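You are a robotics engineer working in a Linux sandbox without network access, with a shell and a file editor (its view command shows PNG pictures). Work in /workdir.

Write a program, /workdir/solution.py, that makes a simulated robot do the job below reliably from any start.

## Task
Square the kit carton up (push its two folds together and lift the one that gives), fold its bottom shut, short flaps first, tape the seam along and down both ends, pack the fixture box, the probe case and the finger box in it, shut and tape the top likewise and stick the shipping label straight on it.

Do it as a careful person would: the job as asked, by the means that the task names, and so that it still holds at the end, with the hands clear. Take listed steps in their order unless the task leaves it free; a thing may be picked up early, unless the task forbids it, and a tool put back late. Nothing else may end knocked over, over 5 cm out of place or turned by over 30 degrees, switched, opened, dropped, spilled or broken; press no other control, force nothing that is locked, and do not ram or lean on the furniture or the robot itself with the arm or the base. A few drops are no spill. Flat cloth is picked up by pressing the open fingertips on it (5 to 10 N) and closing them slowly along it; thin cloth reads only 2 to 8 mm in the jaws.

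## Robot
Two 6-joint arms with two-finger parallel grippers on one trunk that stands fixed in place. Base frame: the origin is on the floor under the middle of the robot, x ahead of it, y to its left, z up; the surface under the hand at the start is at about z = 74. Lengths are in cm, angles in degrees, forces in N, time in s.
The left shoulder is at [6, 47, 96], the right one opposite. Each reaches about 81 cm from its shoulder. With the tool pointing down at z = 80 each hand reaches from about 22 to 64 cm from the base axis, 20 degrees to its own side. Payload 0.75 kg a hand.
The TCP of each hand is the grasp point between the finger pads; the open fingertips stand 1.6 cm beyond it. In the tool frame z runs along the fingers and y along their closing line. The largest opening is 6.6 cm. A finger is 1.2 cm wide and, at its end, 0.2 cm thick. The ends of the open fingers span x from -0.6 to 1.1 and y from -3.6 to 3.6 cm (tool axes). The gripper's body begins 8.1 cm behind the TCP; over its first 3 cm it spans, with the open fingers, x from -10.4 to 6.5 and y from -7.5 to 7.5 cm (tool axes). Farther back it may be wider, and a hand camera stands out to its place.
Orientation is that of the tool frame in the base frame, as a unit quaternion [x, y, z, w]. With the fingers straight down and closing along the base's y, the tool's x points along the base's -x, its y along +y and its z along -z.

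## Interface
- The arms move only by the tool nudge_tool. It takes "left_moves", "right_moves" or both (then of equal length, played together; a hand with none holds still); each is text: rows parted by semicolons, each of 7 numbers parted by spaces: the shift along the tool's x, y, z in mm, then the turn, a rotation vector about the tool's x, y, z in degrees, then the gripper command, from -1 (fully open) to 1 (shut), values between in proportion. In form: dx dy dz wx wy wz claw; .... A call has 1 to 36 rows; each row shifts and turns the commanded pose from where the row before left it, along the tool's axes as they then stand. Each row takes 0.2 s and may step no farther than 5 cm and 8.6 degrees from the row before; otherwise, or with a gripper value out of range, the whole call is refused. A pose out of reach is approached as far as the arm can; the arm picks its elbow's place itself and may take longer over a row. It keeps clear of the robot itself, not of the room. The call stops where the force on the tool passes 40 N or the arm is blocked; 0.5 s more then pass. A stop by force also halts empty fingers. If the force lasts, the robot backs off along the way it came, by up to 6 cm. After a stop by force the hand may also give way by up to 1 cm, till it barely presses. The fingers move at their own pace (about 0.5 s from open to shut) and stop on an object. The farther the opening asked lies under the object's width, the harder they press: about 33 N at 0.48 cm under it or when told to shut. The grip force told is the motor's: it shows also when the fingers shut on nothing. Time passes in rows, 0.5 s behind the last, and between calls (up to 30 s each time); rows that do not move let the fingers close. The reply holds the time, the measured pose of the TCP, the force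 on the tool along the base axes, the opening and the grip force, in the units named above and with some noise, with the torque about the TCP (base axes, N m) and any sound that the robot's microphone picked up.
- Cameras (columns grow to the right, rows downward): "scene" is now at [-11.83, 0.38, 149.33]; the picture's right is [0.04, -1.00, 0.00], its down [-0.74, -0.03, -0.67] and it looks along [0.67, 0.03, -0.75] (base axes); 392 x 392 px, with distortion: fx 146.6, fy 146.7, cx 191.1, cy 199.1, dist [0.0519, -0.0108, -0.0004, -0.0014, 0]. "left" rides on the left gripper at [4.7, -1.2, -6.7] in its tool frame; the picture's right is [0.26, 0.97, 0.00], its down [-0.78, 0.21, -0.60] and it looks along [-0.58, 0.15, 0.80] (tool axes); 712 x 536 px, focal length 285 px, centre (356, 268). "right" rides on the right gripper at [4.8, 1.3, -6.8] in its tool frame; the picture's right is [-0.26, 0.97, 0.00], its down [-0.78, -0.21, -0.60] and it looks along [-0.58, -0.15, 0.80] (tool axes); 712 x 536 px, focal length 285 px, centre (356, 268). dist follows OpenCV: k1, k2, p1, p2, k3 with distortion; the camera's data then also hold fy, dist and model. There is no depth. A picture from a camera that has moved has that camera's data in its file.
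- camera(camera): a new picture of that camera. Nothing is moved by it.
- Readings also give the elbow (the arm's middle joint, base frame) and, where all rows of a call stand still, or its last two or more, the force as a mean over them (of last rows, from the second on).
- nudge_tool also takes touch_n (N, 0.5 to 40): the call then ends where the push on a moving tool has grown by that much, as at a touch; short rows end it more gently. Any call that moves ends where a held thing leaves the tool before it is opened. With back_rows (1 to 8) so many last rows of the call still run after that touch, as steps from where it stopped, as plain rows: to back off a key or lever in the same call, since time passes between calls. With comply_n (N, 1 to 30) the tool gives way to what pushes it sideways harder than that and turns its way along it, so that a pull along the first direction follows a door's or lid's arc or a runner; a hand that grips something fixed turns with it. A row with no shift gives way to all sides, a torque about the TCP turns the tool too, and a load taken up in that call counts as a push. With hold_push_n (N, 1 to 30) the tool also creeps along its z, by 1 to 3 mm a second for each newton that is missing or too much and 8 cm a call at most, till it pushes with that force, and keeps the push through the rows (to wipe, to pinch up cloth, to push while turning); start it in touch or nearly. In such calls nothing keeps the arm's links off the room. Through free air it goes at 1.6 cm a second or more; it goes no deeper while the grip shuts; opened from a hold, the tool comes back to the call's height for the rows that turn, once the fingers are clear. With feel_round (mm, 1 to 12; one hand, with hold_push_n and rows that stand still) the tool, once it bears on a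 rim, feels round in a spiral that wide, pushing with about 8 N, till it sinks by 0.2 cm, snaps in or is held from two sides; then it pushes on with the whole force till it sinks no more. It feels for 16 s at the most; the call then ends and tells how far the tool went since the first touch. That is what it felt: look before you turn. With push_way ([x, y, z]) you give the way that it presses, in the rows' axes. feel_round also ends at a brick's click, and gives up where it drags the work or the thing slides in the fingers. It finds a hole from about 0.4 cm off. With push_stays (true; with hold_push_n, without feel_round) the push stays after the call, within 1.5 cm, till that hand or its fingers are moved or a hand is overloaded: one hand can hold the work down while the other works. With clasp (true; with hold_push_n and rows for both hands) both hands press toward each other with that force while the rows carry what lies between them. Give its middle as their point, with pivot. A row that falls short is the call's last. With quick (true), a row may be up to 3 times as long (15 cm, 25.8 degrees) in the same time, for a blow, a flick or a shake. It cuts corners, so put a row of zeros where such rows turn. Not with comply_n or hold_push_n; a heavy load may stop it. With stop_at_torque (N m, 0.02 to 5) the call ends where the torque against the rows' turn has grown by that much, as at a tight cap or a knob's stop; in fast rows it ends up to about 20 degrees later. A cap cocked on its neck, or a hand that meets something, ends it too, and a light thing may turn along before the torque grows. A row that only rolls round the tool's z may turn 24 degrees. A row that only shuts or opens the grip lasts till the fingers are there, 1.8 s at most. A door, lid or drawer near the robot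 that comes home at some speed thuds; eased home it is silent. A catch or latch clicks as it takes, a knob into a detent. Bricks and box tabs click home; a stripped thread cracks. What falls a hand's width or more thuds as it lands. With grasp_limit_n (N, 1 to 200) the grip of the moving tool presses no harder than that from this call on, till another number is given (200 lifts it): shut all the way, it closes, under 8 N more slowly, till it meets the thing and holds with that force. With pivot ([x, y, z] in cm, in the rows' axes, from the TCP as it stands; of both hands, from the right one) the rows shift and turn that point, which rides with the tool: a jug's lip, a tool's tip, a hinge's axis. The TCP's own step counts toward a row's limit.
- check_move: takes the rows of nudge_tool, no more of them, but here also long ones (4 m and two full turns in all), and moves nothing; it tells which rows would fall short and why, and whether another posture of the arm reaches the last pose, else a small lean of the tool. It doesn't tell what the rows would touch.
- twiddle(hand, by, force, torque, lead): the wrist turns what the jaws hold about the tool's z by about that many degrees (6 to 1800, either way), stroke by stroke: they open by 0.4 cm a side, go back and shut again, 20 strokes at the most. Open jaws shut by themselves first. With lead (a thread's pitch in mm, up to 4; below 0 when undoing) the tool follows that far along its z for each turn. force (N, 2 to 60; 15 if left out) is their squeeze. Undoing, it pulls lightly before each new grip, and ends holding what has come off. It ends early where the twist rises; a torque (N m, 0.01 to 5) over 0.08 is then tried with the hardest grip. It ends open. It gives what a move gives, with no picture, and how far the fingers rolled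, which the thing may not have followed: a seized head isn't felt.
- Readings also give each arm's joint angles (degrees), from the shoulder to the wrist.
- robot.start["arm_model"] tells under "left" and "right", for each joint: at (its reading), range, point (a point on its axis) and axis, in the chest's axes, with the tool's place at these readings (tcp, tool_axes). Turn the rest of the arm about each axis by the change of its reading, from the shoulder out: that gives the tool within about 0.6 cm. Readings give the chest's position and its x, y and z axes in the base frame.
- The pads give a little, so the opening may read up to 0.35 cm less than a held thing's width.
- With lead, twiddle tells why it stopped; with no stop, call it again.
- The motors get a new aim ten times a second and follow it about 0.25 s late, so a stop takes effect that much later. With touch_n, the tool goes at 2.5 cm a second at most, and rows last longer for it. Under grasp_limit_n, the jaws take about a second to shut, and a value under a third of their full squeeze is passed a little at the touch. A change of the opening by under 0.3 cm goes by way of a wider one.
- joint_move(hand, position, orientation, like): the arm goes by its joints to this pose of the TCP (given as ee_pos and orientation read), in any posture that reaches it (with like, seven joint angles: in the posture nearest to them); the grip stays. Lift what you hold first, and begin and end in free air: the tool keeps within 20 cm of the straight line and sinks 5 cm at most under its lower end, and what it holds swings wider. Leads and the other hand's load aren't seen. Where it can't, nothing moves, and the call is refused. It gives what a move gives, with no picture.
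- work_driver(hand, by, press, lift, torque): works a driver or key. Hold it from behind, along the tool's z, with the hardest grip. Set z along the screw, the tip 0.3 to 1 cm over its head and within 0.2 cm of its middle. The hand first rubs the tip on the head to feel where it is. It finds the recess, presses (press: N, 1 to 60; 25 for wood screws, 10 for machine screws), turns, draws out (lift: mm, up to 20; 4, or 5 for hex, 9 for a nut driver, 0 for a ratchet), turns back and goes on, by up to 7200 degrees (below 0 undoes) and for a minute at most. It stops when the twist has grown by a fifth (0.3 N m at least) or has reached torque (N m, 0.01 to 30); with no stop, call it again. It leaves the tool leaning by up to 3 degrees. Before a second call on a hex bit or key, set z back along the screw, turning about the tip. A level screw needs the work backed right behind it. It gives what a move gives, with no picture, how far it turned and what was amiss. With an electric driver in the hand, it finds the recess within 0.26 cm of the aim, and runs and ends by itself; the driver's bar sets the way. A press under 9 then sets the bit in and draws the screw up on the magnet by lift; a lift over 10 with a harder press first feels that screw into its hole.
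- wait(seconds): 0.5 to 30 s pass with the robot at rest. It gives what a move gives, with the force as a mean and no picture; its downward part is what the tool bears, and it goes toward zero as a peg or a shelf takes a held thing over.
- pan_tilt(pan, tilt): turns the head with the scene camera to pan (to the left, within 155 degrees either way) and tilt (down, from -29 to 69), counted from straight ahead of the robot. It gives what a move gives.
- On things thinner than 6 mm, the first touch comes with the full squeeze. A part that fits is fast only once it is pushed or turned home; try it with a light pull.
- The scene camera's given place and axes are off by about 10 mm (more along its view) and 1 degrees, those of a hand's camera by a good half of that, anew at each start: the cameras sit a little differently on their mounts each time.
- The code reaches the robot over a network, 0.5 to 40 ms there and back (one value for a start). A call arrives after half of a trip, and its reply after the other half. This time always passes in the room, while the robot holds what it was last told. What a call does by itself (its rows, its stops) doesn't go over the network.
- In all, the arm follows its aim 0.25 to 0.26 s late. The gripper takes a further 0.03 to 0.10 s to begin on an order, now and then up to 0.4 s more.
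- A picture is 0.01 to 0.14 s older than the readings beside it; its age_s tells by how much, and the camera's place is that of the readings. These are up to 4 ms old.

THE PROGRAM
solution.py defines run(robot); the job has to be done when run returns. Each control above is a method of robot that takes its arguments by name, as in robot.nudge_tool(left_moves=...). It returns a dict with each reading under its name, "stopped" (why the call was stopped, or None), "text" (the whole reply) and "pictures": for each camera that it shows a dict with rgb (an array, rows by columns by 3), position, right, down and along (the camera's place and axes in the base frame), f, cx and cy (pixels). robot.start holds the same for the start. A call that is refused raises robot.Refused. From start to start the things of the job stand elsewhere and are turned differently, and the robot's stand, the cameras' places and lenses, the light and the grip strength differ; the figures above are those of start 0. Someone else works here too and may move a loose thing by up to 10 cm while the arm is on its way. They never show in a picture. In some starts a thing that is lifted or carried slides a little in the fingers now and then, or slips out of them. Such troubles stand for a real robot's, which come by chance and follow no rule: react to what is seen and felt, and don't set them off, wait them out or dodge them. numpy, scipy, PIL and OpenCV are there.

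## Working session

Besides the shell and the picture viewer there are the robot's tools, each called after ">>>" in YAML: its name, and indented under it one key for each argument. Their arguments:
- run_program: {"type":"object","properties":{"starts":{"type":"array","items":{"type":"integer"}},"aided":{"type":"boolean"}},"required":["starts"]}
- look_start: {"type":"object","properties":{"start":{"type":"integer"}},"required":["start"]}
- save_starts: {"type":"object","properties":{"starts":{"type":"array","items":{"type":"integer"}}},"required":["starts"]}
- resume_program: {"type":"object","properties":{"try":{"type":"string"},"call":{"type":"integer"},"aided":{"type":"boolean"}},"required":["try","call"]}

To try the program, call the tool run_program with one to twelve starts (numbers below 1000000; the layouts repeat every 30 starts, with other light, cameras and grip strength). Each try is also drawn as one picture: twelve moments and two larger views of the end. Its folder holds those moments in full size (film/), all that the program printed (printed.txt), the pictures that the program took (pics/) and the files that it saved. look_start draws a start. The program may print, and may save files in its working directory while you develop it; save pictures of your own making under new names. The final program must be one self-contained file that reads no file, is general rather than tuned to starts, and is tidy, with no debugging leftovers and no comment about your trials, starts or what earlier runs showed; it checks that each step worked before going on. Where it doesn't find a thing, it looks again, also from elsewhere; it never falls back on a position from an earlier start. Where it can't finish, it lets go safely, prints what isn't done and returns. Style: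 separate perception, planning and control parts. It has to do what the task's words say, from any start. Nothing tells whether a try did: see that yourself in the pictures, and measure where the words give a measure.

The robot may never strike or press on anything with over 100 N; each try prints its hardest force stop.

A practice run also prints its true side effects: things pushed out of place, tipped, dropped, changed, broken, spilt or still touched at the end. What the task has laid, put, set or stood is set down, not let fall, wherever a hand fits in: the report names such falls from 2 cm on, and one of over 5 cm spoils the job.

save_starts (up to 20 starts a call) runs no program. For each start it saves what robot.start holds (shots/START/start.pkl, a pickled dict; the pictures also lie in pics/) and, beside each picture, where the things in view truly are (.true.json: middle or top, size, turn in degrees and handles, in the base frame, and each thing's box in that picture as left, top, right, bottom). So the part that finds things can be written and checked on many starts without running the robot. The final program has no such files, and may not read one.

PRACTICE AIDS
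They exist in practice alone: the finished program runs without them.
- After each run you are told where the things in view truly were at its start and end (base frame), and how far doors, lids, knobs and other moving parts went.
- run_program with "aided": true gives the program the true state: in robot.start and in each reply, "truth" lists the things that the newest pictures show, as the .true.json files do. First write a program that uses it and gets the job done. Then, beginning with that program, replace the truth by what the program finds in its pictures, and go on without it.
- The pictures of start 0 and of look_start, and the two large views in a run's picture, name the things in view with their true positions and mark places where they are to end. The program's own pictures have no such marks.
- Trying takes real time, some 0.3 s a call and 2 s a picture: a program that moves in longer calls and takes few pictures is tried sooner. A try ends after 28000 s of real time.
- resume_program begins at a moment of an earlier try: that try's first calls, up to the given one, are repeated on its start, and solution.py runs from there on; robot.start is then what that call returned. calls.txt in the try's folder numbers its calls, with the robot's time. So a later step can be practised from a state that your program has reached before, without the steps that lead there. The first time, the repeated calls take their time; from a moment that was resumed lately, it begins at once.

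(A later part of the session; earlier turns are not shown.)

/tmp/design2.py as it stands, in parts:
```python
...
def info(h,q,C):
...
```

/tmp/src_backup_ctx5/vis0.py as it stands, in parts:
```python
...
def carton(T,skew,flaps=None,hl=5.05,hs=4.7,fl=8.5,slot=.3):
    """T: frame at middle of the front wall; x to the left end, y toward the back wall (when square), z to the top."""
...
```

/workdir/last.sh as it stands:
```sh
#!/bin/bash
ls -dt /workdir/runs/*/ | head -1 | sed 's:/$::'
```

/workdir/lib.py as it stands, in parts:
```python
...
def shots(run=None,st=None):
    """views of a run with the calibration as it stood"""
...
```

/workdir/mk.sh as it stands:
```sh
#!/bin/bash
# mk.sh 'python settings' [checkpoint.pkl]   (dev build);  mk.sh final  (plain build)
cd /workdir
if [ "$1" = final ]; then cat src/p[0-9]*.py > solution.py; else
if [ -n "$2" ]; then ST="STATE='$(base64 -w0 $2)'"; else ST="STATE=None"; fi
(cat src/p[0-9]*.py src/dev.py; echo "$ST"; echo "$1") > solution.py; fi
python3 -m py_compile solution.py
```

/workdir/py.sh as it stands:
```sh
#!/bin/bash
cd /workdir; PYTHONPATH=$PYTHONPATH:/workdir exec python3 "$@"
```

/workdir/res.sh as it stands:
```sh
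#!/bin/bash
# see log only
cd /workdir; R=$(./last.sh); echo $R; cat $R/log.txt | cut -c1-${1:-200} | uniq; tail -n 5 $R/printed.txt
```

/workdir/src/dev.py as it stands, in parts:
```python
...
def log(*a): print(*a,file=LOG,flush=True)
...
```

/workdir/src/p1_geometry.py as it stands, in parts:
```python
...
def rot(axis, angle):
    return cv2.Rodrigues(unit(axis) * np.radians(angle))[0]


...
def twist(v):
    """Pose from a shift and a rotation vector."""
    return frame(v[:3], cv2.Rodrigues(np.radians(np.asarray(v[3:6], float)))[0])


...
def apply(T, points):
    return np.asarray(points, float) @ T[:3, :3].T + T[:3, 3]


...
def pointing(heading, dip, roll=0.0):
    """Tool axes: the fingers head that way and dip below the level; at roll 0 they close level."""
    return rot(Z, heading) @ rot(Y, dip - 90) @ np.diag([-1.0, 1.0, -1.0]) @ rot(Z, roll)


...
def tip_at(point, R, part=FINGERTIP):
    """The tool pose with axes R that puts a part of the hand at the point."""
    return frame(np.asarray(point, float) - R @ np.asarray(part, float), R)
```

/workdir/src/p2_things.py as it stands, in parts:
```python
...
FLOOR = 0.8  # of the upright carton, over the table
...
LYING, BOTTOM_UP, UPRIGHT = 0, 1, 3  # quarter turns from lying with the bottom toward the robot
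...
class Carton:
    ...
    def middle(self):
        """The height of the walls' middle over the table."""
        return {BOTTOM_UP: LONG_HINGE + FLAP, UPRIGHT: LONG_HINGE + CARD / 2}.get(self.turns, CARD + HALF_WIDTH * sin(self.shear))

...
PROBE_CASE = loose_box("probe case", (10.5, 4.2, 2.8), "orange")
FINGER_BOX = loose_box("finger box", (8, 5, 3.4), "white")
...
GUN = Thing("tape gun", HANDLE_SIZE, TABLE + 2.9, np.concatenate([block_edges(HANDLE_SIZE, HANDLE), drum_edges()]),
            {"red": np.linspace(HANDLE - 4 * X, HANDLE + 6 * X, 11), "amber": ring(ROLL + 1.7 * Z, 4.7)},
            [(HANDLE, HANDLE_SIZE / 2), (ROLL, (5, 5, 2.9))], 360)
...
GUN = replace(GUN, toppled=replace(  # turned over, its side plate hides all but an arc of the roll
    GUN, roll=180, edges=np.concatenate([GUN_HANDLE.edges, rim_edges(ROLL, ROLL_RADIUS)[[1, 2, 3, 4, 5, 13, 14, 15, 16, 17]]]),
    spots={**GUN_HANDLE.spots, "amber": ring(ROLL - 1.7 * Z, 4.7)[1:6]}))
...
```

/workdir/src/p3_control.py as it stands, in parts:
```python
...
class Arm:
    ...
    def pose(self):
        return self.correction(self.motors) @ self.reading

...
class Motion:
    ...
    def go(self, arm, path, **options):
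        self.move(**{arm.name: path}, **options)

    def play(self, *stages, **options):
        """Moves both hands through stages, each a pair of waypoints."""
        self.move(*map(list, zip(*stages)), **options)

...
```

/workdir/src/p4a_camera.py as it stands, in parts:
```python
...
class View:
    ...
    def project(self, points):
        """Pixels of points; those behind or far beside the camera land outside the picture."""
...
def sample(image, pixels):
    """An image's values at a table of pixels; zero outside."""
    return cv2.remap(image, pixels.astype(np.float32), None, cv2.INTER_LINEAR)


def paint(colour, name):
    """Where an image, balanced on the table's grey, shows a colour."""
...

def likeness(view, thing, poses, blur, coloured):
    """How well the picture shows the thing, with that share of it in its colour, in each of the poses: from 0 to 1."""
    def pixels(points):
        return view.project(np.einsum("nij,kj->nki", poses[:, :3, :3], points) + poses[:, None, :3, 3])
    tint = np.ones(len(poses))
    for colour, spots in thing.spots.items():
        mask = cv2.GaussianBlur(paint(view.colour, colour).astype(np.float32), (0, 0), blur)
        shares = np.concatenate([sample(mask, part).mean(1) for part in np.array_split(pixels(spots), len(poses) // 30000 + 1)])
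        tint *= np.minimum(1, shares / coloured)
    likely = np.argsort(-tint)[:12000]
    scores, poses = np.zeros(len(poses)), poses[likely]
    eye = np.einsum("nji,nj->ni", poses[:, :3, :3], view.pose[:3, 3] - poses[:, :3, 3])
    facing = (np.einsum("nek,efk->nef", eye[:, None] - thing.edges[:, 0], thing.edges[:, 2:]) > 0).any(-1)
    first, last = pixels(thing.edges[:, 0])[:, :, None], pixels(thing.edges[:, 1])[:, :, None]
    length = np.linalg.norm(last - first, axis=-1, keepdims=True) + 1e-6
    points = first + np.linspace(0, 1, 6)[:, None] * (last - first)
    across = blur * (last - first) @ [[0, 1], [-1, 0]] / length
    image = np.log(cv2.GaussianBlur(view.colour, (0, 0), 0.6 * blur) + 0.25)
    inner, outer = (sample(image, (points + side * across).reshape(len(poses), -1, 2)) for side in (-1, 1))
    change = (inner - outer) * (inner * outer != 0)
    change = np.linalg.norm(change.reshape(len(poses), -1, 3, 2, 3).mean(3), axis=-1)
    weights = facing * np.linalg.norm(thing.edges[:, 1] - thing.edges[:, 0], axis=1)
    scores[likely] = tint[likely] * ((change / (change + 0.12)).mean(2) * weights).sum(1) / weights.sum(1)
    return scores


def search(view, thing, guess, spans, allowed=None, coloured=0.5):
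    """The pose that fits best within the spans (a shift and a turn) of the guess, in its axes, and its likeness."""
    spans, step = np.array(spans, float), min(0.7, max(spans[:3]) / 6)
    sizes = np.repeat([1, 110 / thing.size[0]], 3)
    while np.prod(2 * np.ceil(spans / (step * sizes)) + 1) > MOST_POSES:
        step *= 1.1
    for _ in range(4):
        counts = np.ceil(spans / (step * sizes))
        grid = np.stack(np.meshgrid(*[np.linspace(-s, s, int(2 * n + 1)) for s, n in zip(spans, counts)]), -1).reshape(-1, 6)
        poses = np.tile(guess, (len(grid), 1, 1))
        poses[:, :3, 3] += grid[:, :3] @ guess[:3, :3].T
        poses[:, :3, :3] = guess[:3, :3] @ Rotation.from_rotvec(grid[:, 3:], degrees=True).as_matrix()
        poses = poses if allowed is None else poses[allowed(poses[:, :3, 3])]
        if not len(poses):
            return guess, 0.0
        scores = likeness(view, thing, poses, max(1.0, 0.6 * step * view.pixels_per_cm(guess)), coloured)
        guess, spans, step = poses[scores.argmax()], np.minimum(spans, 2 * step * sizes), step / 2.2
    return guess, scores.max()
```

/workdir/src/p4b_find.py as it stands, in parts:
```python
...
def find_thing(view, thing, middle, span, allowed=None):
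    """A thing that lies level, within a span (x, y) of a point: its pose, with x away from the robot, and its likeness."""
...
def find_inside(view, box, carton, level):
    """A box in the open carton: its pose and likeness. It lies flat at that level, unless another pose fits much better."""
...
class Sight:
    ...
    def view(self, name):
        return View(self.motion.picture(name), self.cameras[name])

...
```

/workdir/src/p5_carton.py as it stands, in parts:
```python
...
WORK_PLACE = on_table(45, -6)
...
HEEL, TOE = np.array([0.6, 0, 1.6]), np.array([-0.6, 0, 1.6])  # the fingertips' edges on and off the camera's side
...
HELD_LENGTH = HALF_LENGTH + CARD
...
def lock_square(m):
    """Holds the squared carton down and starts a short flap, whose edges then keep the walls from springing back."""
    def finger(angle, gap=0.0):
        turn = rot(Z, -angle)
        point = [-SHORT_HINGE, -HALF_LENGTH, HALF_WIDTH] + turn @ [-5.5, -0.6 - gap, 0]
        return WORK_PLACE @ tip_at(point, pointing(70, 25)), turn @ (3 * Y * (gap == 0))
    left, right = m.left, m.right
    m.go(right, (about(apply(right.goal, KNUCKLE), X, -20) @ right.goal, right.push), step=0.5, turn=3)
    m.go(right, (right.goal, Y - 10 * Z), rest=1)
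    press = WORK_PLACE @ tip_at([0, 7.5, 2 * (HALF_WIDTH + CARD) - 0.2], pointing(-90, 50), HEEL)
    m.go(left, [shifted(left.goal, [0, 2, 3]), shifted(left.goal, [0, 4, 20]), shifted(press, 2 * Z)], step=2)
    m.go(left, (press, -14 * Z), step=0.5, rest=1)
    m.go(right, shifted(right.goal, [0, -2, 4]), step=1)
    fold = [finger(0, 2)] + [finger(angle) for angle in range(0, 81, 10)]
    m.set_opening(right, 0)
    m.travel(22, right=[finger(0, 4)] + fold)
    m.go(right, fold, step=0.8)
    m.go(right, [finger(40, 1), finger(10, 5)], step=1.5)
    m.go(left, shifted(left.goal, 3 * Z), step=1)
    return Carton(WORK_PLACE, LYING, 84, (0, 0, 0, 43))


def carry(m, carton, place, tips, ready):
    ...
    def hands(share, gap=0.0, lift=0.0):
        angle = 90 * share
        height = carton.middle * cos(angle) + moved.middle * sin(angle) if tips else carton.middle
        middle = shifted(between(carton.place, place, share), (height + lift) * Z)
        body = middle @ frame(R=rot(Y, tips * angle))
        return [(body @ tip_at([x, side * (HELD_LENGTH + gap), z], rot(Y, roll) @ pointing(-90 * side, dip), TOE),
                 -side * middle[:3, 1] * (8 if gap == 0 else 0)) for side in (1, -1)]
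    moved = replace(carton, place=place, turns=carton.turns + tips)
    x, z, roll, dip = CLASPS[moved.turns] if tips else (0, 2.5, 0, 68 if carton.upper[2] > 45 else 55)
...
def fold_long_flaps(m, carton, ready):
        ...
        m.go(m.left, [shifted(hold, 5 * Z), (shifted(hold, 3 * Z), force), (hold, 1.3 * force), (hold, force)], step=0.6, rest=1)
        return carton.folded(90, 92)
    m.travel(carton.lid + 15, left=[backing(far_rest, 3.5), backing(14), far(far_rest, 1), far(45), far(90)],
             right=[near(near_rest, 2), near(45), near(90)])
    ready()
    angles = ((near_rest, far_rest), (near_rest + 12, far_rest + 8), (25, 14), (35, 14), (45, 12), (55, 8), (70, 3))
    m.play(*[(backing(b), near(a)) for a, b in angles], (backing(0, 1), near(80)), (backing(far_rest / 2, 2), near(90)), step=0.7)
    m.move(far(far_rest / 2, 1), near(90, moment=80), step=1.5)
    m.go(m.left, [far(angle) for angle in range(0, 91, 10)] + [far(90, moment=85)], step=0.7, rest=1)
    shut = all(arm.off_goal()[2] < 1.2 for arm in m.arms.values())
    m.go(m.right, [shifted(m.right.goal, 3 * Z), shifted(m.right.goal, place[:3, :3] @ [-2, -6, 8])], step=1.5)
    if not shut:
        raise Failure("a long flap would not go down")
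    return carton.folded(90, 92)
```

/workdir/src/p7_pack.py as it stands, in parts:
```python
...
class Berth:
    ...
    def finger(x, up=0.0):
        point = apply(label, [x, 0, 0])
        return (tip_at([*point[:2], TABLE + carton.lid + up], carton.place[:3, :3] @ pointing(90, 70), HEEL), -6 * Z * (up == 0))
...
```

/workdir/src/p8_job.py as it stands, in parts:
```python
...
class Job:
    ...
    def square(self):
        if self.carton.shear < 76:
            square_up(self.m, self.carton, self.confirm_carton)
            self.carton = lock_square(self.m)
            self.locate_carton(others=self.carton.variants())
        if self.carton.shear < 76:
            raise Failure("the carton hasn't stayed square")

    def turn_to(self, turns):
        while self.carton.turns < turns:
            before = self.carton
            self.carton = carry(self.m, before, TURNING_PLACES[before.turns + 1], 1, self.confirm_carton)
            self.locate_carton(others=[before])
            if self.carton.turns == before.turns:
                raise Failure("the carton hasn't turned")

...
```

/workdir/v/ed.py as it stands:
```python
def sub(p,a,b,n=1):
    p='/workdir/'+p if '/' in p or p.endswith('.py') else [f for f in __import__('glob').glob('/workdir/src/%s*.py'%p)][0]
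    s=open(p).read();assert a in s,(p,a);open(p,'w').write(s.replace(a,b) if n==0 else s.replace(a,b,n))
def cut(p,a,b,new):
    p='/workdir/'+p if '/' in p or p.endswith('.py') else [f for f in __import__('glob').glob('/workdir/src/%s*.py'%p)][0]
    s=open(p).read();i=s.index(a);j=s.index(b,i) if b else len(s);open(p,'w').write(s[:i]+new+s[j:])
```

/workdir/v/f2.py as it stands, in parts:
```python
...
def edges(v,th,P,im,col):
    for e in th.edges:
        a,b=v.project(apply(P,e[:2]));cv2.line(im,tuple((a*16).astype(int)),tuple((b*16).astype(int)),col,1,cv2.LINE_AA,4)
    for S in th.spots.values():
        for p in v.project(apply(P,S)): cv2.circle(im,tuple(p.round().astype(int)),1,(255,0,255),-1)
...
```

```bash
cd /workdir; cat > t.py <<'E'
from lib import *
import resource
V=shots('runs/087_start13');print('rss',resource.getrusage(0).ru_maxrss//1000)
t=time.time()
for v in V:
    if v.info['by'][-1]=='look_inside' or 'look_inside' in v.info['by']:
        for b in (FINGER_BOX,PROBE_CASE):
            p,s=find_inside(v,b,v.carton,FLOOR);print(v.n,b.name,p[:3,3],round(s,3))
v=[v for v in V if v.info['cam']=='scene'][-1]
p,s=find_thing(v,GUN,[43,-26,GUN.height],(21,30),v.carton.spares);print(p[:3,3],s)
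print('rss',resource.getrusage(0).ru_maxrss//1000,time.time()-t)
E
./py.sh t.py 2>&1 | tail -12
cat > e.py <<'E'
from ed import *
cut('p4a','def likeness(','def search(','''def in_parts(function, poses):
    """A function's values for many poses, worked out part by part to spare memory."""
    return np.concatenate([function(part) for part in np.array_split(poses, len(poses) // 1500 + 1)])


def likeness(view, thing, poses, blur, coloured):
    """How well the picture shows the thing, with that share of it in its colour, in each of the poses: from 0 to 1."""
    def pixels(part, points):
        return view.project(points @ part[:, :3, :3].transpose(0, 2, 1) + part[:, None, :3, 3])

    def tint(part):
        shares = [sample(mask, pixels(part, spots)).mean(1) for mask, spots in zip(masks, thing.spots.values())]
        return np.minimum(1, np.divide(shares, coloured)).prod(0)

    def contrast(part):
        eye = np.einsum("nji,nj->ni", part[:, :3, :3], view.pose[:3, 3] - part[:, :3, 3])
        facing = (np.einsum("nek,efk->nef", eye[:, None] - thing.edges[:, 0], thing.edges[:, 2:]) > 0).any(-1)
        first, last = (pixels(part, thing.edges[:, end])[:, :, None] for end in (0, 1))
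        points = first + np.linspace(0, 1, 6)[:, None] * (last - first)
        across = blur * (last - first) @ [[0, 1], [-1, 0]] / (np.linalg.norm(last - first, axis=-1, keepdims=True) + 1e-6)
        inner, outer = (sample(image, (points + side * across).reshape(len(part), -1, 2)) for side in (-1, 1))
        change = (inner - outer) * (inner * outer != 0)
        change = np.linalg.norm(change.reshape(len(part), -1, 3, 2, 3).mean(3), axis=-1)
        weights = facing * np.linalg.norm(thing.edges[:, 1] - thing.edges[:, 0], axis=1)
        return ((change / (change + 0.12)).mean(2) * weights).sum(1) / weights.sum(1)
    masks = [cv2.GaussianBlur(paint(view.colour, colour).astype(np.float32), (0, 0), blur) for colour in thing.spots]
    image = np.log(cv2.GaussianBlur(view.colour, (0, 0), 0.6 * blur) + 0.25)
    tints, scores = in_parts(tint, poses), np.zeros(len(poses))
    likely = np.argsort(-tints)[:12000]
    scores[likely] = tints[likely] * in_parts(contrast, poses[likely])
    return scores


''')
cut('p4a','        counts = np.ceil(spans / (step * sizes))','        scores = likeness(','''        ranges = [np.linspace(-span, span, int(2 * count + 1)) for span, count in zip(spans, np.ceil(spans / (step * sizes)))]
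        shifts, turns = (np.stack(np.meshgrid(*part), -1).reshape(-1, 3) for part in (ranges[:3], ranges[3:]))
        points = apply(guess, shifts)
        points = points if allowed is None else points[allowed(points)]
        if not len(points):
            return guess, 0.0
        poses = np.tile(guess @ [twist([0, 0, 0, *turn]) for turn in turns], (len(points), 1, 1))
        poses[:, :3, 3] = np.repeat(points, len(turns), axis=0)
''')
sub('p4a','guess, spans, step = poses[scores.argmax()], np','guess, spans, step = poses[scores.argmax()].copy(), np')
sub('p5','''        return WORK_PLACE @ tip_at(point, pointing(70, 25)), turn @ (3 * Y * (gap == 0))''','''        return WORK_PLACE @ tip_at(point, pointing(65, 25)), turn @ Y * (gap == 0) * np.interp(angle, [20, 90], [3, 5])''')
sub('p5','for angle in range(0, 81, 10)]','for angle in range(0, 91, 10)]')
sub('p5','''    m.go(right, fold, step=0.8)
    m.go(right, [finger(40, 1), finger(10, 5)], step=1.5)
''','''    m.play(*[((press, -14 * Z - force), (pose, force)) for pose, force in fold], step=0.8, rest=1)
    m.play(((press, -14 * Z), finger(45, 1)), ((press, -14 * Z), finger(10, 5)), step=1.5)
''')
sub('p5','''        return [(body @ tip_at([x, side * (HELD_LENGTH + gap), z], rot(Y, roll) @ pointing(-90 * side, dip), TOE),
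                 -side * middle[:3, 1] * (8 if gap == 0 else 0)) for side in (1, -1)]
''','''        return [(body @ tip_at([x, side * (HELD_LENGTH + gap), z], rot(X, tilt) @ rot(Y, roll) @ pointing(-90 * side, dip), TOE),
                 -side * middle[:3, 1] * (8 if gap == 0 else 0)) for side, tilt in ((1, 0), (-1, overhang))]
    overhang = 90 - carton.shear if carton.turns == LYING else 0  # of the end that the right hand's two fingertips bear on
''')
sub('p8','''        while self.carton.turns < turns:
''','''        while self.carton.turns < turns:
            if self.carton.turns == LYING:
                self.square()
''')
E
PYTHONPATH=v python3 e.py; ./py.sh t.py 2>&1 | tail -12; cat dry.py | head -50
```

```text
rss 631
362 finger box [34.06 -0.79 77.3 ] 0.642
362 probe case [34.63 -2.13 76.2 ] 0.638
419 finger box [40.01 -3.01 76.5 ] 0.788
419 probe case [33.81 -2.13 76.2 ] 0.726
479 finger box [39.69 -2.52 76.5 ] 0.599
479 probe case [33.91 -2.13 76.2 ] 0.68
[ 50.77 -45.45  76.9 ] 0.6159630150988861
rss 1105 7.697366237640381
rss 631
362 finger box [34.06 -0.79 77.3 ] 0.642
362 probe case [34.63 -2.13 76.2 ] 0.638
419 finger box [40.01 -3.01 76.5 ] 0.788
419 probe case [33.81 -2.13 76.2 ] 0.726
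479 finger box [39.69 -2.52 76.5 ] 0.599
479 probe case [33.91 -2.13 76.2 ] 0.68
[ 50.77 -45.45  76.9 ] 0.6159630150988861
rss 704 5.0631043910980225
# dry run of the job with an ideal robot and ideal sight: dry.py layouts [first step, last step]
from lib import *
import traceback,collections
src=open('/workdir/src/dev.py').read();exec(src[src.index('def hand_points'):src.index('def audit')])
import lib;G=lib.__dict__
def sdist(P,blocks):
    d=np.full(len(P),99.)
    for T,h in blocks:
        q=abs(apply(inv(T),P))-h;d=np.minimum(d,np.linalg.norm(np.maximum(q,0),axis=1)+np.minimum(q.max(1),0))
    return d
def dense(a,q,w):
    P,r=arm_points(a,q,w);T=a.chain(q)[0]
    E=np.array([[x,y,z] for x in (-3,3) for y in np.linspace(-7.5,7.5,9) for z in (-8,-11)]+[[x,y,z] for x in (-10.4,-8,-6) for y in (-2.2,0,2.2) for z in (-9,-11,-13.5)])
    return np.r_[P,apply(T,E)],np.r_[r,np.zeros(len(E))]
GUNS=pickle.load(open('/tmp/guns.pkl','rb'));GUNS[29]=frame([52,-38,76.9],rot(Z,10));GUNS[7][0,3]=64
FREE={'travel','pinch_label','raise_gun','return_gun','grasp_gun','peel_label','survey','let_go'}
def dry(n,lo=0,hi=99):
    st=start(n);T=truth(n);worst=collections.defaultdict(lambda:(99,));poses={'tape gun':GUNS[n]}
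    for th in (PROBE_CASE,FINGER_BOX,FIXTURE_BOX,LABEL):
        t=T.get(th.name) or truth(0)[th.name];poses[th.name]=frame([*t['centre'][:2],th.height],rot(Z,wrap(t['yaw']+(90 if th is LABEL else 0),180)))
    obst={th.name:[(poses[th.name],th.size/2)] for th in (PROBE_CASE,FINGER_BOX,FIXTURE_BOX)}
    obst['tape gun']=[(GUNS[n]@frame([3.6,.9,0]),(5,5,2.9)),(GUNS[n]@frame([-9,-1.65,0]),(6.3,1,1.5))]
    obst['feeder']=[(poses['shipping label']@frame([2.6,0,-3.8]),(5.9,6,3.75))];obst['deck']=[(frame([0,0,78.3]),(17.5,70,5))];obst['leaflet']=[(frame([max(64.6,T['kit carton']['centre'][0]+20,(71 if n==1 else 0)),-3,74],rot(Y,12))@frame([3,0,14]),(3,28,14))]
    S=dict(step='',held=0,rows={h:[] for h in HANDS})
    class Fake:
        Refused=RuntimeError;start=st
        def __getattr__(s,name):
            def f(**k):
                r=dict(st,text='heard: snap',stopped=None);m=job.m;fn=[f.name for f in traceback.extract_stack()]
                fn=[x for x in fn if x not in('f','call','move','go','play','grip','settle','jump','<lambda>')];key=S['step']+' '+'/'.join(fn[-2:] if fn[-1]=='travel' else fn[-1:])
                R={h:S['rows'][h] or [a.goal_angles] for h,a in m.arms.items()};moving=[h for h in HANDS if S['rows'][h]];S['rows']={h:[] for h in HANDS}
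                def note(kind,v,*x):
                    if v<worst[key,kind][0]: worst[key,kind]=(v,*x)
                for i in range(max(map(len,R.values())) if lo<=int(S['step'] or 0)<=hi else 0):
                    Q={h:R[h][min(i,len(R[h])-1)] for h in HANDS};PT={h:dense(a,Q[h],(1-a.claw)*3.3) for h,a in m.arms.items()}
                    for h in moving:
                        a=m.arms[h];P,rad=PT[h];note(h[0]+' margin',a.margin(Q[h])/2,Q[h].round().astype(int))
                        def near(nm,B): d=sdist(P,B)-rad;j=d.argmin();note(h[0]+nm,d[j],'part',apply(inv(a.chain(Q[h])[0]),P[j]).round(),'at',P[j].round())
                        if fn[-1] in FREE and job.carton and fn[-2] not in('lock_square','set_box_down'): near(' carton',job.carton.blocks())
                        for nm,B in obst.items():
                            if not(nm=='tape gun' and 'gun' in fn[-1] or nm=='tape gun' and a.load[0] or ('pick_box' in fn or 'set_box_down' in fn or 'look_inside' in fn or 'pack' in fn and 'locate_carton' in fn) and nm==S.get('box') or nm=='feeder' and fn[-1]=='peel_label'): near(' '+nm,B)
                    (P,r1),(Q2,r2)=PT.values();D=np.linalg.norm(P[:,None]-Q2,axis=2)-r1[:,None]-r2;j=np.unravel_index(D.argmin(),D.shape);note('arms',D[j],apply(inv(m.left.chain(Q['left'])[0]),P[j[0]]).round(),apply(inv(m.right.chain(Q['right'])[0]),Q2[j[1]]).round(),P[j[0]].round())
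                for h,a in m.arms.items():
                    q=a.goal_angles;T=a.forward(q);w=(1-a.claw)*3.3
                    if w==0: w=2.2 if 'seal' in fn else S['held']
                    r[h+'_ee_pos']=T[:3,3];r[h+'_orientation']=Rotation.from_matrix(T[:3,:3]).as_quat();r[h+'_joint angles']=np.insert(q,2,0);r[h+'_gripper_width']=w
                return r
            return f
    def row(a,goal,push):
        a.goal,a.goal_angles,a.push=goal,a.inverse(goal,a.goal_angles),push;S['rows'][a.name].append(a.goal_angles);return ''
```

```bash
cd /workdir; tail -22 dry.py | cut -c1-250; export OMP_NUM_THREADS=1; timeout 200 ./py.sh dry.py '[16,3]' 1 2 2>&1 | cut -c1-200 | head -30;  ./mk.sh 'VERBOSE={"lock_square"};STOP=6;TRIES=2' runs/087_start16/ck_1.pkl
```

```text
        if span[1]==52: return poses[th.name],1
        S['held']=th.size[1];S['box']=th.name
        if th is LABEL and mid[2]>83: return job.carton.place@frame([LABEL_OFFSET,0,job.carton.lid],rot(Z,-90)),1
        return poses[th.name],1
    G.update(find_thing=ft,find_inside=lambda v,b,c,l:(c.place@[x for x in BERTHS if x.box is b][0].rest,1),fit_carton=lambda V,g,l=6:(g[0],1),search=lambda v,t,g,*a:(g,1),tape_shows=lambda *a:[1],**FAKES)
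    job=Job(Fake());t=T['kit carton'];job.carton=Carton(on_table(*t['centre'][:2],t['yaw']+90)@frame(-HALF_WIDTH*Y))
    for a in job.m.arms.values(): job.m.jump(a,HOME)
    for k,(name,step) in list(enumerate(job.steps()))[1:hi+1]:
        S['step']=str(k)
        try: step()
        except Failure as e: print(n,k,'FAIL',e)
        if name.startswith('pack'): obst.pop(name[9:])
        if 'short' in name: job.carton=replace(job.carton,place=shifted(job.carton.place,[1.2,.8,0])@frame(R=rot(Z,1)))
    return {k:v for k,v in worst.items() if v[0]<1}
FAKES={}
if __name__=='__main__':
    from multiprocessing import Pool
    N=eval(sys.argv[1]);ar=[int(x) for x in sys.argv[2:]];O=collections.defaultdict(list)
    for n,w in zip(N,Pool(2).starmap(dry,[(n,*ar) for n in N])):
        for k,v in w.items(): O[k].append((round(v[0],1),n,*v[1:]))
    for k in sorted([k for k in O if not('gun' in k[0] and 'leaflet' in k[1])],key=lambda k:(int(k[0].split()[0]) if k[0][0]!=' ' else 0,k)):
        v=sorted(O[k],key=lambda x:x[0]);print(*k,'|',' '.join('%s:%s'%(x[1],x[0]) for x in v[:6]),'(%d)'%len(v),*v[0][2:])
2 carry/travel r carton | 16:0.8 3:0.9 (2) part [-1.  4.  2.] at [ 41. -20.  91.]
```

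>>> resume_program:
  try: "087_start16"
  call: 38
  aided: true

```text
start 16: the program ran to its end; ended at 440 s after 174 calls; force stops 0; side effects: none; picture: runs/089_start16/film.png
truly, at the start (base frame, cm): kit carton middle [43.0, 3.5, 74.2], turned -90.0 degrees; fixture box middle [35.7, 40.0, 76.2], turned 173.0 degrees; kit carton inside top [38.5, 3.5, 82.8], turned -90.0 degrees; probe case middle [41.2, 27.2, 75.4], turned -47.0 degrees; finger box middle [30.0, -31.8, 75.7], turned -86.0 degrees; shipping label middle [58.1, 26.8, 81.5], turned -61.0 degrees; kit carton back bottom flap middle [33.6, -13.5, 75.2], turned to 0.0 degrees (shut 90.0, open 0.0); kit carton front bottom flap middle [33.6, 3.5, 74.2], turned to 0.0 degrees (shut 90.0, open 0.0); kit carton left bottom flap middle [34.0, 7.0, 74.9], turned to 0.0 degrees (shut 90.0, open 0.0); kit carton back wall middle [43.0, -13.5, 75.2], turned to 178.0 degrees (shut 90.0, open 0.0); kit carton left wall middle [43.0, 7.0, 74.9], turned to 2.0 degrees (shut 90.0, open 0.0); label feeder middle [60.4, 28.1, 77.7], turned -61.0 degrees; kit carton left top flap middle [52.0, 7.0, 74.9], turned to 0.0 degrees (shut 90.0, open 0.0); kit carton back top flap middle [52.4, -13.5, 75.2], turned to 0.0 degrees (shut 90.0, open 0.0); kit carton front top flap middle [52.4, 3.5, 74.2], turned to 0.0 degrees (shut 90.0, open 0.0)
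truly, at the end (base frame, cm): kit carton middle [34.9, -6.0, 87.6], turned -88.0 degrees; fixture box middle [35.7, 40.0, 76.2], turned 173.0 degrees; kit carton inside top [43.6, -5.7, 92.1], turned -88.0 degrees; probe case middle [41.2, 27.2, 75.4], turned -47.0 degrees; finger box middle [30.0, -31.8, 75.7], turned -86.0 degrees; shipping label middle [58.1, 26.8, 81.5], turned -61.0 degrees; kit carton left bottom flap middle [43.2, 1.9, 92.2], turned to 92.3 degrees (shut 90.0, open 0.0); kit carton right bottom flap middle [44.0, -13.8, 92.2], turned to 92.2 degrees (shut 90.0, open 0.0); kit carton front bottom flap middle [39.2, -5.8, 92.7], turned to 90.3 degrees (shut 90.0, open 0.0); kit carton left wall middle [43.2, 6.2, 87.6], turned to 87.7 degrees (shut 90.0, open 0.0); kit carton right wall middle [44.1, -18.2, 87.6], turned to 87.7 degrees (shut 90.0, open 0.0); kit carton back bottom flap middle [48.0, -6.2, 92.7], turned to 90.3 degrees (shut 90.0, open 0.0); kit carton back wall middle [52.3, -6.0, 87.6], turned to 92.3 degrees (shut 90.0, open 0.0); kit carton left top flap middle [43.2, 6.2, 78.7], turned to 0.0 degrees (shut 90.0, open 0.0); kit carton right top flap middle [44.0, -18.2, 78.7], turned to -0.0 degrees (shut 90.0, open 0.0); kit carton front top flap middle [35.0, -6.0, 78.3], turned to 0.6 degrees (shut 90.0, open 0.0)
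truly, parts that move: kit carton back bottom flap turns from 90 (shut) to 0 (open) degrees: 0 at the start, -5.3 to 90.3 on the way, 90.3 at the end; kit carton front bottom flap turns from 90 (shut) to 0 (open) degrees: 0 at the start, -1.4 to 90.4 on the way, 90.3 at the end; kit carton left bottom flap turns from 90 (shut) to 0 (open) degrees: 0 at the start, 0 to 172 on the way, 92.3 at the end; kit carton back wall turns from 90 (shut) to 0 (open) degrees: 178 at the start, 90 to 178 on the way, 92.3 at the end; kit carton left wall turns from 90 (shut) to 0 (open) degrees: 2 at the start, 2 to 90 on the way, 87.7 at the end; kit carton left top flap turns from 90 (shut) to 0 (open) degrees: 0 at the start, 0 to 0 on the way, 0 at the end; kit carton back top flap turns from 90 (shut) to 0 (open) degrees: 0 at the start, 0 to 3.8 on the way, 1 at the end; kit carton front top flap turns from 90 (shut) to 0 (open) degrees: 0 at the start, -2 to 1.2 on the way, 0.6 at the end
```

```bash
cd /workdir; ./res.sh 210; cat src/p6_tape.py src/p7_pack.py
```

```text
/workdir/runs/089_start16
STEP 1 square the carton up call 38 t=0
  #43 fit 1 0.97 scene [0.1 0. ]
   AUDIT #53 left body z 74.7
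     #54 lock_square r p[ 44.8 -17.7 93.2] e[-0.1 0.2 -0.2] 0d F[-7 -9 -1] w6.6 | lw=89 [45.3 -5.8 83.4]
     #55 lock_square r p[ 45. -17.7 92.9] e[-0. 0.3 -0.5] 0d F[ 1 -2 8] w6.6 | lw=90 [45.4 -5.8 83.2]
   AUDIT #56 left body z 74.7
     #56 lock_square l p[44.8 2. 95.2] e[-0.2 -0. 0.1] 0d F[-7 6 -1] w6.6 | lw=88 [45.3 -5.8 82.8]
     #57 lock_square l p[44.8 1.9 93.4] e[-0.2 -0.2 0.3] 1d F[ 2 1 24] w6.6 | lw=87 [45.3 -6.  82.8]
     #58 lock_square r p[ 45.1 -20.1 97.3] e[ 0.1 -0.1 -0.1] 0d F[-1 1 -3] w6.6 | lw=86 [45.3 -6.  82.8]
     #64 lock_square l p[45.1 2.3 93.4] e[0.1 0.2 0.3] 1d F[ 4 2 21] w6.6 r p[ 38.9 -14. 82.8] e[-0.1 -0.2 -0.4] 1d F[-11 -5 2] w0.0 | bb=-4 lw=86 rb=70 [46.3 -5.6 82.8]
     #65 lock_square l p[45.1 2.2 93.4] e[0.1 0.1 0.3] 1d F[ 1 1 21] w6.6 r p[ 33.2 -23.9 83.2] e[-0.1 -0. 0. ] 0d F[ 3 2 -5] w0.0 | bb=-1 lw=86 rb=34 [46.3 -5.6 82.8]
     #66 lock_square l p[45. 2. 95.9] e[ 0. -0.1 -0.2] 1d F[ 0 1 -4] w6.6 | bb=-5 lw=79 rb=35 [46.4 -5.8 82.7]
  #73 fit 2 0.99 (45.7 -5.8) 5.2 t0 sh80 [ 4 -1 1 43] [ 0 0 0 -5] | bb=-5 lw=79 rb=35 [46.4 -5.8 82.7]
STEP 2 stand it bottom up call 73 t=152
  #82 fit 1 1.00 scene [0.01 0.02]
  #95 fit 2 0.98 (45.0 -5.8) 1.3 t1 sh79 [ 4 -5 0 35] [0 0 1 0] | bb=-5 lw=79 rb=34 [45.3 -5.8 87.6]
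STEP 3 fold the bottom's short flaps call 95 t=196
  #100 fit 1 1.00 scene [0.25 0.23]
  #110 fit 2 0.81 (38.0 -10.6) 52.2 t1 sh84 [-3 -2 92 92] [1 1 0 1] | bb=-1 fb=-1 ft=1 lb=93 lw=88 rb=93 [ 38.1 -10.2  87.6]
STEP 4 shut and tape the bottom call 110 t=232
  #116 fit 1 0.93 scene [0.23 0.43]
  #128 fit 1 0.99 (38.1 -10.0) 52.8 t1 sh86 [90 91 92 92] [0 1 1 1] | bb=90 bt=1 fb=90 lb=93 lw=88 rb=93 [ 38.4 -10.   87.6]
  #133 see tape gun scene 0.40 [ 50.2 -40.8  76.9] -9 t0 | None
  #133 see tape gun scene 0.36 [ 50.8 -40.9  76.9] -170 t180 | None
  #137 see tape gun hand 0.64 [ 51.1 -40.7  76.9] -9 t0 | None
  #141 see tape gun hand 0.68 [ 51.  -40.7  76.9] -10 t0 | None
  #146 see tape gun hand 0.75 [ 51.2 -40.9  76.9] -10 t0 | ([51.5, -40.8, 76.9], -10.0, 0)
  #146 see tape gun hand 0.74 [ 51.2 -40.9  76.9] -10 t0 | ([51.5, -40.8, 76.9], -10.0, 0)
  held [0.26 0.   0.14] [-0.   -0.69 -0.  ]
  #158 see tape gun hand 0.75 [ 56.2 -23.8 114.5] 144 t90 | ([57.3, -24.5, 109.8], 138.0, 91)
  CK t call 158 grip 31.8
   #160 ! heard: rip
   #161 ! heard: rip, rip
   #163 ! heard: rip, rip, rip, rip
   AUDIT #167 arms 1.9 apart
   #167 ! heard: rip, rip, rip, rip
   AUDIT #168 arms 2.1 apart
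   AUDIT #169 arms 2.0 apart
   #169 ! heard: rip
   #170 ! heard: rip, rip
   #172 ! heard: snap
   AUDIT #173 arms 1.9 apart
  #196 fit 2 0.90 (38.0 -10.0) 52.7 t1 sh87 [90 90 92 92] [0 2 0 1] | bb=90 bt=1 fb=90 ft=1 lb=93 lw=88 rb=93 [ 38.4 -10.   87.6]
  tape [1. 1. 1.]
STEP 5 set the carton straight call 196 t=415
  #201 fit 1 0.88 scene [ 0.09 -0.12]
  #212 fit 2 0.93 (43.1 -6.0) 2.4 t1 sh87 [88 89 92 92] [1 2 1 1] | bb=90 fb=90 ft=1 lb=92 lw=88 rb=92 [43.6 -6.  87.6]
END before 6 call 212
calls 212 t 439.6 cpu 18
# ======================================================================================
# Planning: taping
# ======================================================================================

GUN_PINCH = frame(GUN_HOLD + 0.3 * Z, pointing(0, 90, 180))  # the hand on the lying gun
NOSE, SWIVEL_POINT = np.array([15.0, -4.0, -2.9]), GUN_HOLD - 0.7 * Z
GUN_GRIP = about(SWIVEL_POINT, Y, -54) @ GUN_PINCH  # with the handle's end against the palm
NOSE_CREEP = 1.2  # how far the gun slides ahead as its handle is lowered
GUN_GIVE = 0.075  # degrees by which the gun yields in the jaws for each N cm
TAB = 4.4  # how far down the ends the roller goes
END_PRESS = 5.7


def swivel_path(gun):
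    """Hand poses that raise the gun's handle while its nose rests on the table.

    Pinched lightly, the handle swivels in along the fingers, where it can't pry them open.
    """
    return [gun @ about(NOSE, Y, 0.7 * angle) @ about(SWIVEL_POINT, Y, -angle) @ GUN_PINCH
            for angle in range(0, 61, 10)]


def hoisted(arm, gun, carton):
    """The hand's pose with the gun drawn in toward the shoulder and hanging higher than the carton."""
    x, y = arm.shoulder[:2] + 37 * unit(apply(gun, GUN_HOLD)[:2] - arm.shoulder[:2])
    return frame([x, y, TABLE + carton.lid + 22], gun[:3, :3] @ pointing(0, 88, 180))


def gun_axes(tilt):
    """The gun nose down over the seam; at a tilt under 90 its handle leans ahead."""
    return rot(X, tilt - 90) @ np.array([-Z, -Y, -X]).T


def gun_hand(carton, grip, y, z, tilt, force=np.zeros(3)):
    """The hand's pose with the roller's axle at y along the seam and z over the lid, pressing with a force."""
    gun = carton.place @ tip_at([0, y, carton.lid + z], gun_axes(tilt), ROLLER)
    return gun @ about(GUN_HOLD, Z, GUN_GIVE * np.cross(ROLLER - GUN_HOLD, force @ gun[:3, :3])[2]) @ grip


def grasp_gun(m, gun, carton, ready):
    """Pinches the handle, which turns the gun as far as the wrist's range asks for. Gives the gun's new pose."""
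    def margin(pose):
        return min(3, *(arm.margin(arm.postures(hand)[0]) for hand in [*swivel_path(pose), hoisted(arm, pose, carton)]))
    arm = m.right
    turns = sorted(range(-20, 10), key=lambda turn: max(-turn, 3 * turn))  # rather away from the leaflet
    gun = max((gun @ about(GUN_HOLD, Z, turn) for turn in turns), key=margin)
    m.set_opening(arm, 5)
    m.travel(RIM, right=[shifted(gun @ GUN_PINCH, 4 * Z), *swivel_path(gun)])
    ready()
    m.go(arm, gun @ GUN_PINCH, step=0.7)
    m.settle(arm)
    m.grip(arm, 0)
    if not 1.5 < arm.width < 2.8:
        raise Failure("the tape gun's handle isn't in the jaws")
    return gun


def raise_gun(m, gun, carton):
    """Lifts the gripped gun and holds it nose down before the carton's right end."""
    arm = m.right
    m.grip(arm, 0, grasp_limit_n=8)
    m.go(arm, swivel_path(gun)[1:], step=1.2)
    m.grip(arm, 0, grasp_limit_n=200)
    arm.load = np.r_[GUN_WEIGHT, apply(inv(GUN_GRIP), GUN_MASS_CENTRE)]
    arm.contact = apply(inv(GUN_GRIP), ROLLER)
    m.go(arm, hoisted(arm, gun, carton), step=2, turn=4)
    m.go(arm, arm.swing_to(arm.postures(gun_hand(carton, GUN_GRIP, -16, 4, 100))[0]), step=2, turn=5)
    m.settle(arm)


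def return_gun(m, gun, carton):
    """Lays the gun back as it was raised."""
    arm = m.right
    path = swivel_path(gun @ frame(-NOSE_CREEP * X))
    m.go(arm, arm.swing_to(arm.postures(hoisted(arm, gun, carton))[0]), step=2, turn=5)
    m.go(arm, [shifted(path[-1], 3 * Z), path[-1]], step=1.5, turn=3)
    arm.unload()
    m.grip(arm, 0, grasp_limit_n=8)
    m.go(arm, path[-2::-1], step=1)
    m.grip(arm, 5, grasp_limit_n=200)
    m.go(arm, shifted(arm.goal, 8 * Z), step=1.5)


def restore_gun(m, gun, place):
    """Lifts a fallen gun by its handle's end so that it dangles, turns it, and lays it down at a place, nose first."""
    def hands(flip):
        lying = frame(apply(gun, HANDLE_END), gun[:3, :3] @ rot(Y, 180 * (gun[2, 2] < 0)) @ pointing(0, 90, flip))
        return lying, [frame(apply(place @ frame(-short * X) @ about(NOSE, Y, tilt), HANDLE_END),
                             place[:3, :3] @ pointing(0, 90 - tilt / 3, flip))
                       for tilt, short in ((86, 14), (75, 14), (60, 14), (45, 14), (32, 14), (12, 0), (0, 0))]
    arm, height = m.right, TABLE + 33
    lying, laying = max(map(hands, (0, 180)), key=lambda way: min(arm.margin(arm.postures(pose)[0]) for pose in [way[0], *way[1]]))
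    m.set_opening(arm, 5)
    m.travel(RIM + 6, right=[shifted(lying, 4 * Z), lying])
    m.go(arm, lying, step=0.7)
    m.grip(arm, 0, grasp_limit_n=12)
    if not 1.5 < arm.width < 2.8:
        raise Failure("the tape gun's handle isn't in the jaws")
    m.go(arm, arm.raised(lying, height), step=1.2)
    m.go(arm, arm.swing_to(arm.postures(arm.raised(laying[0], height))[0]), step=1, turn=4, rest=5)
    m.go(arm, laying, step=0.8, turn=3)
    m.grip(arm, 5, grasp_limit_n=200)
    m.go(arm, shifted(arm.goal, 8 * Z), step=1.5)


def lay_tape(m, carton, grip):
    """Rolls the tape up the right end, along the seam and down the left end, and tips the blade in to cut it.

    On the ends the roller presses only a little harder than the tape needs to take, or the gun would twist in the jaws.
    """
    def at(y, z, slope, tilt, press, pull=1.0, gap=0.0):
        normal, ahead = np.array([0, sin(slope), cos(slope)]), np.array([0, cos(slope), -sin(slope)])
        _, y, z = [0, y, z] + (ROLLER_RADIUS + gap) * normal
        force = carton.place[:3, :3] @ (pull * ahead - press * normal)
        return gun_hand(carton, grip, y, z, tilt, force), force

    def until_heard(sound, values, waypoint):
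        m.heard.clear()
        for value in values:
            m.go(right, waypoint(value), step=0.4, turn=3, rest=2)
            if sound in m.heard:
                return value
        return None
    left, right, end = m.left, m.right, HELD_LENGTH
    m.go(right, at(-end, -TAB, -90, 113, 0, 0, 1.5), step=1.5)
    m.settle(right)
    m.go(right, at(-end, -TAB, -90, 113, END_PRESS, 0), step=0.4, rest=3)
    m.go(right, at(-end, -1, -90, 113, END_PRESS, 0.5), step=0.3, turn=3, rest=1)
    m.go(right, [at(-end, -0.6, -90, 112, 1), at(-end, 0, -90, 108, 0, gap=0.6),
                 at(-end, ROLLER_RADIUS + 1.3, -90, 100, 0, gap=0.2), at(1.2 - end, 0, 0, 95, 0, gap=1.3)], step=0.5, turn=3)
    m.go(right, [at(1.3 - end, 0, 0, 94, 1), at(1.4 - end, 0, 0, 92, 7), at(0, 0, 0, 90, 8)], step=0.5, turn=3)
    aside = carton.place @ tip_at([6.5, 3, carton.lid], pointing(-137, 40), HEEL)  # out of the gun's way
    m.go(left, shifted(left.goal, 2.5 * Z), step=1)
    m.set_opening(left, 0)
    m.go(left, [shifted(aside, 2.5 * Z + 6 * carton.place[:3, 1]), shifted(aside, 2.5 * Z)], step=1.5)
    m.go(left, (aside, -16 * Z), step=0.6, rest=1)
    m.go(right, [at(end - 3, 0, 0, 85, 8), at(end - 1.5, 0, 0, 83, 6), at(end, 0, 0, 80, 1), at(end + 2, 0, 0, 70, 0)],
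         step=0.5, turn=3)
    m.go(right, [at(end, -0.8, 90, 42, 0, gap=0.8), at(end, -1.2, 90, 36, END_PRESS)], step=0.5, turn=3, rest=3)
    m.go(right, at(end, 0.2 - TAB, 90, 37, END_PRESS), step=0.4, turn=3)
    tilt = until_heard("snap", range(44, 69, 4), lambda tilt: at(
        end, 0.5 - TAB, 90, tilt, END_PRESS, 0, max(0, (gun_axes(tilt) @ (ROLLER - BLADE))[1] - ROLLER_RADIUS)))
    m.go(right, [at(end, 1 - TAB, 90, tilt or 68, 0, 0, 1.2), at(end, 4, 90, 70, 0, 0, 1.5)], step=1)
    m.go(right, gun_hand(carton, grip, -12, 5, 90), step=2)
    m.go(left, shifted(left.goal, 4 * Z), step=1)


# ======================================================================================
# Planning: packing and labelling
# ======================================================================================

LABEL_OFFSET = -4.2  # from the seam


class Berth:
    """Where a box goes in the carton, by which hand, and how that hand leans to keep clear of the flaps."""

    def __init__(self, box, hand, x, level, heading, dip, lean, play):
        self.box, self.hand, self.level = box, hand, level
        self.play = play  # how far it may lie toward an end before it is in a short flap's way
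        width, height = box.size[1:]
        self.grip = tip_at([0, 0, max(0.8, height - 2.4) - height / 2], pointing(0, dip))
        self.rest = frame([x, 0, level + height / 2], rot(Z, heading))
        self.entry = frame([x, 0, level + width / 2 * abs(sin(lean))], rot(Y, lean) @ rot(Z, heading)) @ frame(height / 2 * Z)

    def hand_pose(self, carton, grasp, box):
        """The hand's pose that sets a box down here which it has gripped so. The jaws square a box as they lift it."""
        return carton.place @ self.entry @ frame(-(self.grip @ inv(grasp) @ box)[0, 3] * X) @ self.grip

    def has(self, pose):
        """Whether a box with that pose in the carton's frame lies in the berth."""
        x, y, z = abs(pose[:3, 3] - self.rest[:3, 3])
        return x < 1.2 and y < self.play and z < 0.45 and abs(pose[:3, 0] @ self.rest[:3, 0]) > cos(10)


BERTHS = [Berth(PROBE_CASE, "left", -2.9, FLOOR, -90, 80, 15, 0.7),
          Berth(FINGER_BOX, "right", 2.9, FLOOR, 90, 80, -15, 1.2),
          Berth(FIXTURE_BOX, "left", 2.4, FLOOR + FINGER_BOX.size[2], 0, 72, 0, 0.55)]


def clearance(pose, carton, hand=HAND_BODY):
    """How far the hand keeps from the walls and flaps of the open upright carton, be it inside or outside."""
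    x, y, z = apply(inv(carton.place) @ pose, hand).T
    flare = -np.tan(np.radians(np.where(x < 0, *carton.upper[:2]))) * np.clip(z - carton.lid, 0, FLAP)
    depth = np.minimum(HALF_WIDTH + flare - abs(x), HALF_LENGTH - abs(y))
    return np.maximum(depth if carton.holds(pose[:3, 3]) else -depth - CARD, z - RIM).min()


def ease(arm, pose, carton, obstacles, hand=HAND_BODY):
    """How easily a hand comes down to a pose between the carton and some blocks: up to 15, and under 0 if it can't."""
    gap = min((abs(apply(inv(place) @ pose, hand)) - halves).max(1).min() for place, halves in obstacles)
    room = 10 * min(gap, clearance(pose, carton, hand))
    reach = max(min(arm.margin(q), arm.margin(arm.inverse(shifted(pose, 7 * Z), q))) * (1 if q[4] > 0 else 0.3)
                for q in arm.postures(pose))
    return min(15, room, 2 * room, reach, 4 * reach)


def box_grasp(arm, berth, box, carton, obstacles):
    """The best pose from which to grip a box: from either end and, for reach or room, leaning, askew or off its middle."""
    off = berth.box.size[0] / 2 - 2.2
    choices = [(box @ frame(x * X, rot(Z, flip + skew) @ rot(X, lean)) @ berth.grip, abs(lean) / 3 + abs(skew) / 3 + 2 * abs(x))
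               for flip in (0, 180) for lean in range(-24, 25, 8) for skew in (-24, -12, 0, 12, 24) for x in (-off, 0, off)]
    return max(choices, key=lambda choice: ease(arm, choice[0], carton, obstacles) - choice[1])[0]


def tipping_pose(arm, berth, place, carton, obstacles):
    """The pose from which a box that is held on its side is let go, on its edge, to sink flat at a free place."""
    ends = apply(inv(berth.grip), [[x * berth.box.size[0], y, z] for x in (-0.5, 0.5) for y in (-2.5, 2.5) for z in (-2, 2)])
    middle = shifted(place, (TABLE + 0.75 * berth.box.size[2] - place[2, 3]) * Z)
    return max((middle @ frame(R=rot(Z, turn) @ rot(X, lean)) @ berth.grip for turn in range(0, 360, 30) for lean in (-48, 48)),
               key=lambda pose: ease(arm, pose, carton, obstacles, np.r_[HAND_BODY, ends]) - abs(arm.postures(pose)[0][3:]).sum() / 50)


def drag_box(m, berth, box, carton, obstacles):
    """Presses the shut fingers on a box that lies too near a wall of the carton, and draws it away from there."""
    arm, outward = m.arms[berth.hand], (box[:3, 3] - carton.place[:3, 3]) * [1, 1, 0]
    way = -0.7 * outward if carton.holds(box[:3, 3]) else 5 * unit(outward)
    top = box[:3, 3] + berth.box.size[2] / 2 * Z + 0.5 * unit(way)
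    press = max((tip_at(top, carton.place[:3, :3] @ rot(Z, heading) @ rot(X, lean) @ pointing(0, dip))
                 for heading in range(0, 360, 45) for lean in (0, -16, 16, -32, 32) for dip in (80, 95, 65, 110)),
                key=lambda pose: ease(arm, pose, carton, obstacles, SHUT_HAND))
    m.set_opening(arm, 0)
    m.travel(RIM + 5.5, **{arm.name: [shifted(press, 3 * Z), press]})
    m.go(arm, [(press, -4 * Z), (shifted(press, way), 3 * unit(way) - 4 * Z), shifted(press, way + 3 * Z)], step=0.4)


def pick_box(m, berth, grasp, ready):
    """Grips a box. Tells whether it is held by its width, and not, as when it lies on its side, by its height."""
    arm, (_, width, height) = m.arms[berth.hand], berth.box.size
    m.set_opening(arm, OPEN_WIDTH)
    m.travel(RIM + 5.5, **{arm.name: [shifted(grasp, 9 * Z), grasp]})
    ready()
    m.go(arm, shifted(grasp, 4 * Z), step=1.5)
    m.go(arm, grasp, step=0.7)
    m.grip(arm, 0)
    m.go(arm, shifted(grasp, 2 * Z), step=1)
    if not height - 0.6 < arm.width < width + 0.8:
        raise Failure(f"the {berth.box.name} isn't in the jaws")
    return arm.width > (width + height) / 2


def set_box_down(m, berth, down, ready=lambda: None):
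    """Carries the box in the hand over the carton's rim, sets it down with the hand at a pose, and lets it go."""
    arm = m.arms[berth.hand]
    m.go(arm, shifted(arm.goal, 3 * Z), step=1.5)
    m.travel(RIM + 5.5, **{arm.name: [arm.raised(down, TABLE + RIM + 5.5), down]})
    ready()
    m.go(arm, shifted(down, 2.5 * Z), step=2)
    m.settle(arm)
    m.go(arm, down, step=0.5, rest=1)
    if arm.width < 1:
        raise Failure(f"the {berth.box.name} has slipped out")
    m.grip(arm, arm.width + 1)
    m.go(arm, down @ frame(-4 * Z), step=1)


def label_pinch(label, back=0.0, up=0.0):
    """The hand's pose at the label's free end, the jaws over and under it."""
    return label @ tip_at([1.2 - LABEL.size[0] / 2 - back, 0, up], pointing(0, 22, -90))


def pinch_label(m, label):
    arm = m.left
    m.set_opening(arm, 2.5)
    m.travel(12, left=[label_pinch(label, 5, 1), label_pinch(label)])
    m.go(arm, label_pinch(label, 2.5), step=1)
    m.settle(arm, within=0.1)
    m.go(arm, label_pinch(label), step=0.7)
    m.settle(arm)
    m.grip(arm, 0)


def peel_label(m, label):
    m.go(m.left, [label_pinch(label, *way) for way in ((1.4, 0.3), (3.4, 1), (6.4, 2), (10.4, 3), (12.4, 8))], step=0.7)


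def lay_label(m, carton, ready):
    """Lowers the label's hanging end on the near flap, lays the rest down and draws the finger out from under it."""
    def at(y, z):
        return carton.place @ tip_at([LABEL_OFFSET, y, carton.lid + z], pointing(-90, 22, -90))
    arm = m.left
    m.travel(carton.lid + 12, left=[at(2.5, 8), at(4.2, 0.6)])
    ready()
    m.go(arm, at(2.5, 6.5), step=1)
    m.settle(arm, within=0.1)
    m.go(arm, [at(2.6, 5.1), at(3.3, 3.9), at(3.9, 2.1), at(4.2, 0.6)], step=0.5)
    m.grip(arm, 1.0)
    m.go(arm, [at(5.2, 1), at(6.5, 1), at(8, 1.1), at(10, 3)], step=0.4)
    m.go(arm, [at(12, 8), at(12, 12) @ frame(R=rot(Z, 80))], step=1.5)


def rub_label(m, carton, label):
    """The left hand holds the carton while the right one strokes the label from its middle to both ends."""
    def finger(x, up=0.0):
        point = apply(label, [x, 0, 0])
        return (tip_at([*point[:2], TABLE + carton.lid + up], carton.place[:3, :3] @ pointing(90, 70), HEEL), -6 * Z * (up == 0))
    hold = carton.place @ tip_at([5.5, 9, carton.lid], pointing(-110, 45), HEEL)
    m.set_opening(m.left, 0)
    m.set_opening(m.right, 3.5)
    m.travel(carton.lid + 10, left=[shifted(hold, 3 * Z), hold], right=[finger(0, 3), finger(5), finger(-5)])
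    m.go(m.left, (hold, -14 * Z), step=0.6)
    for end in (5.2, -5.2):
        m.go(m.right, [finger(0, 1.5), finger(0), finger(end), finger(end, 1.5)], step=0.6)
    m.move(shifted(hold, 5 * Z), finger(-5, 5), step=1.5)
```

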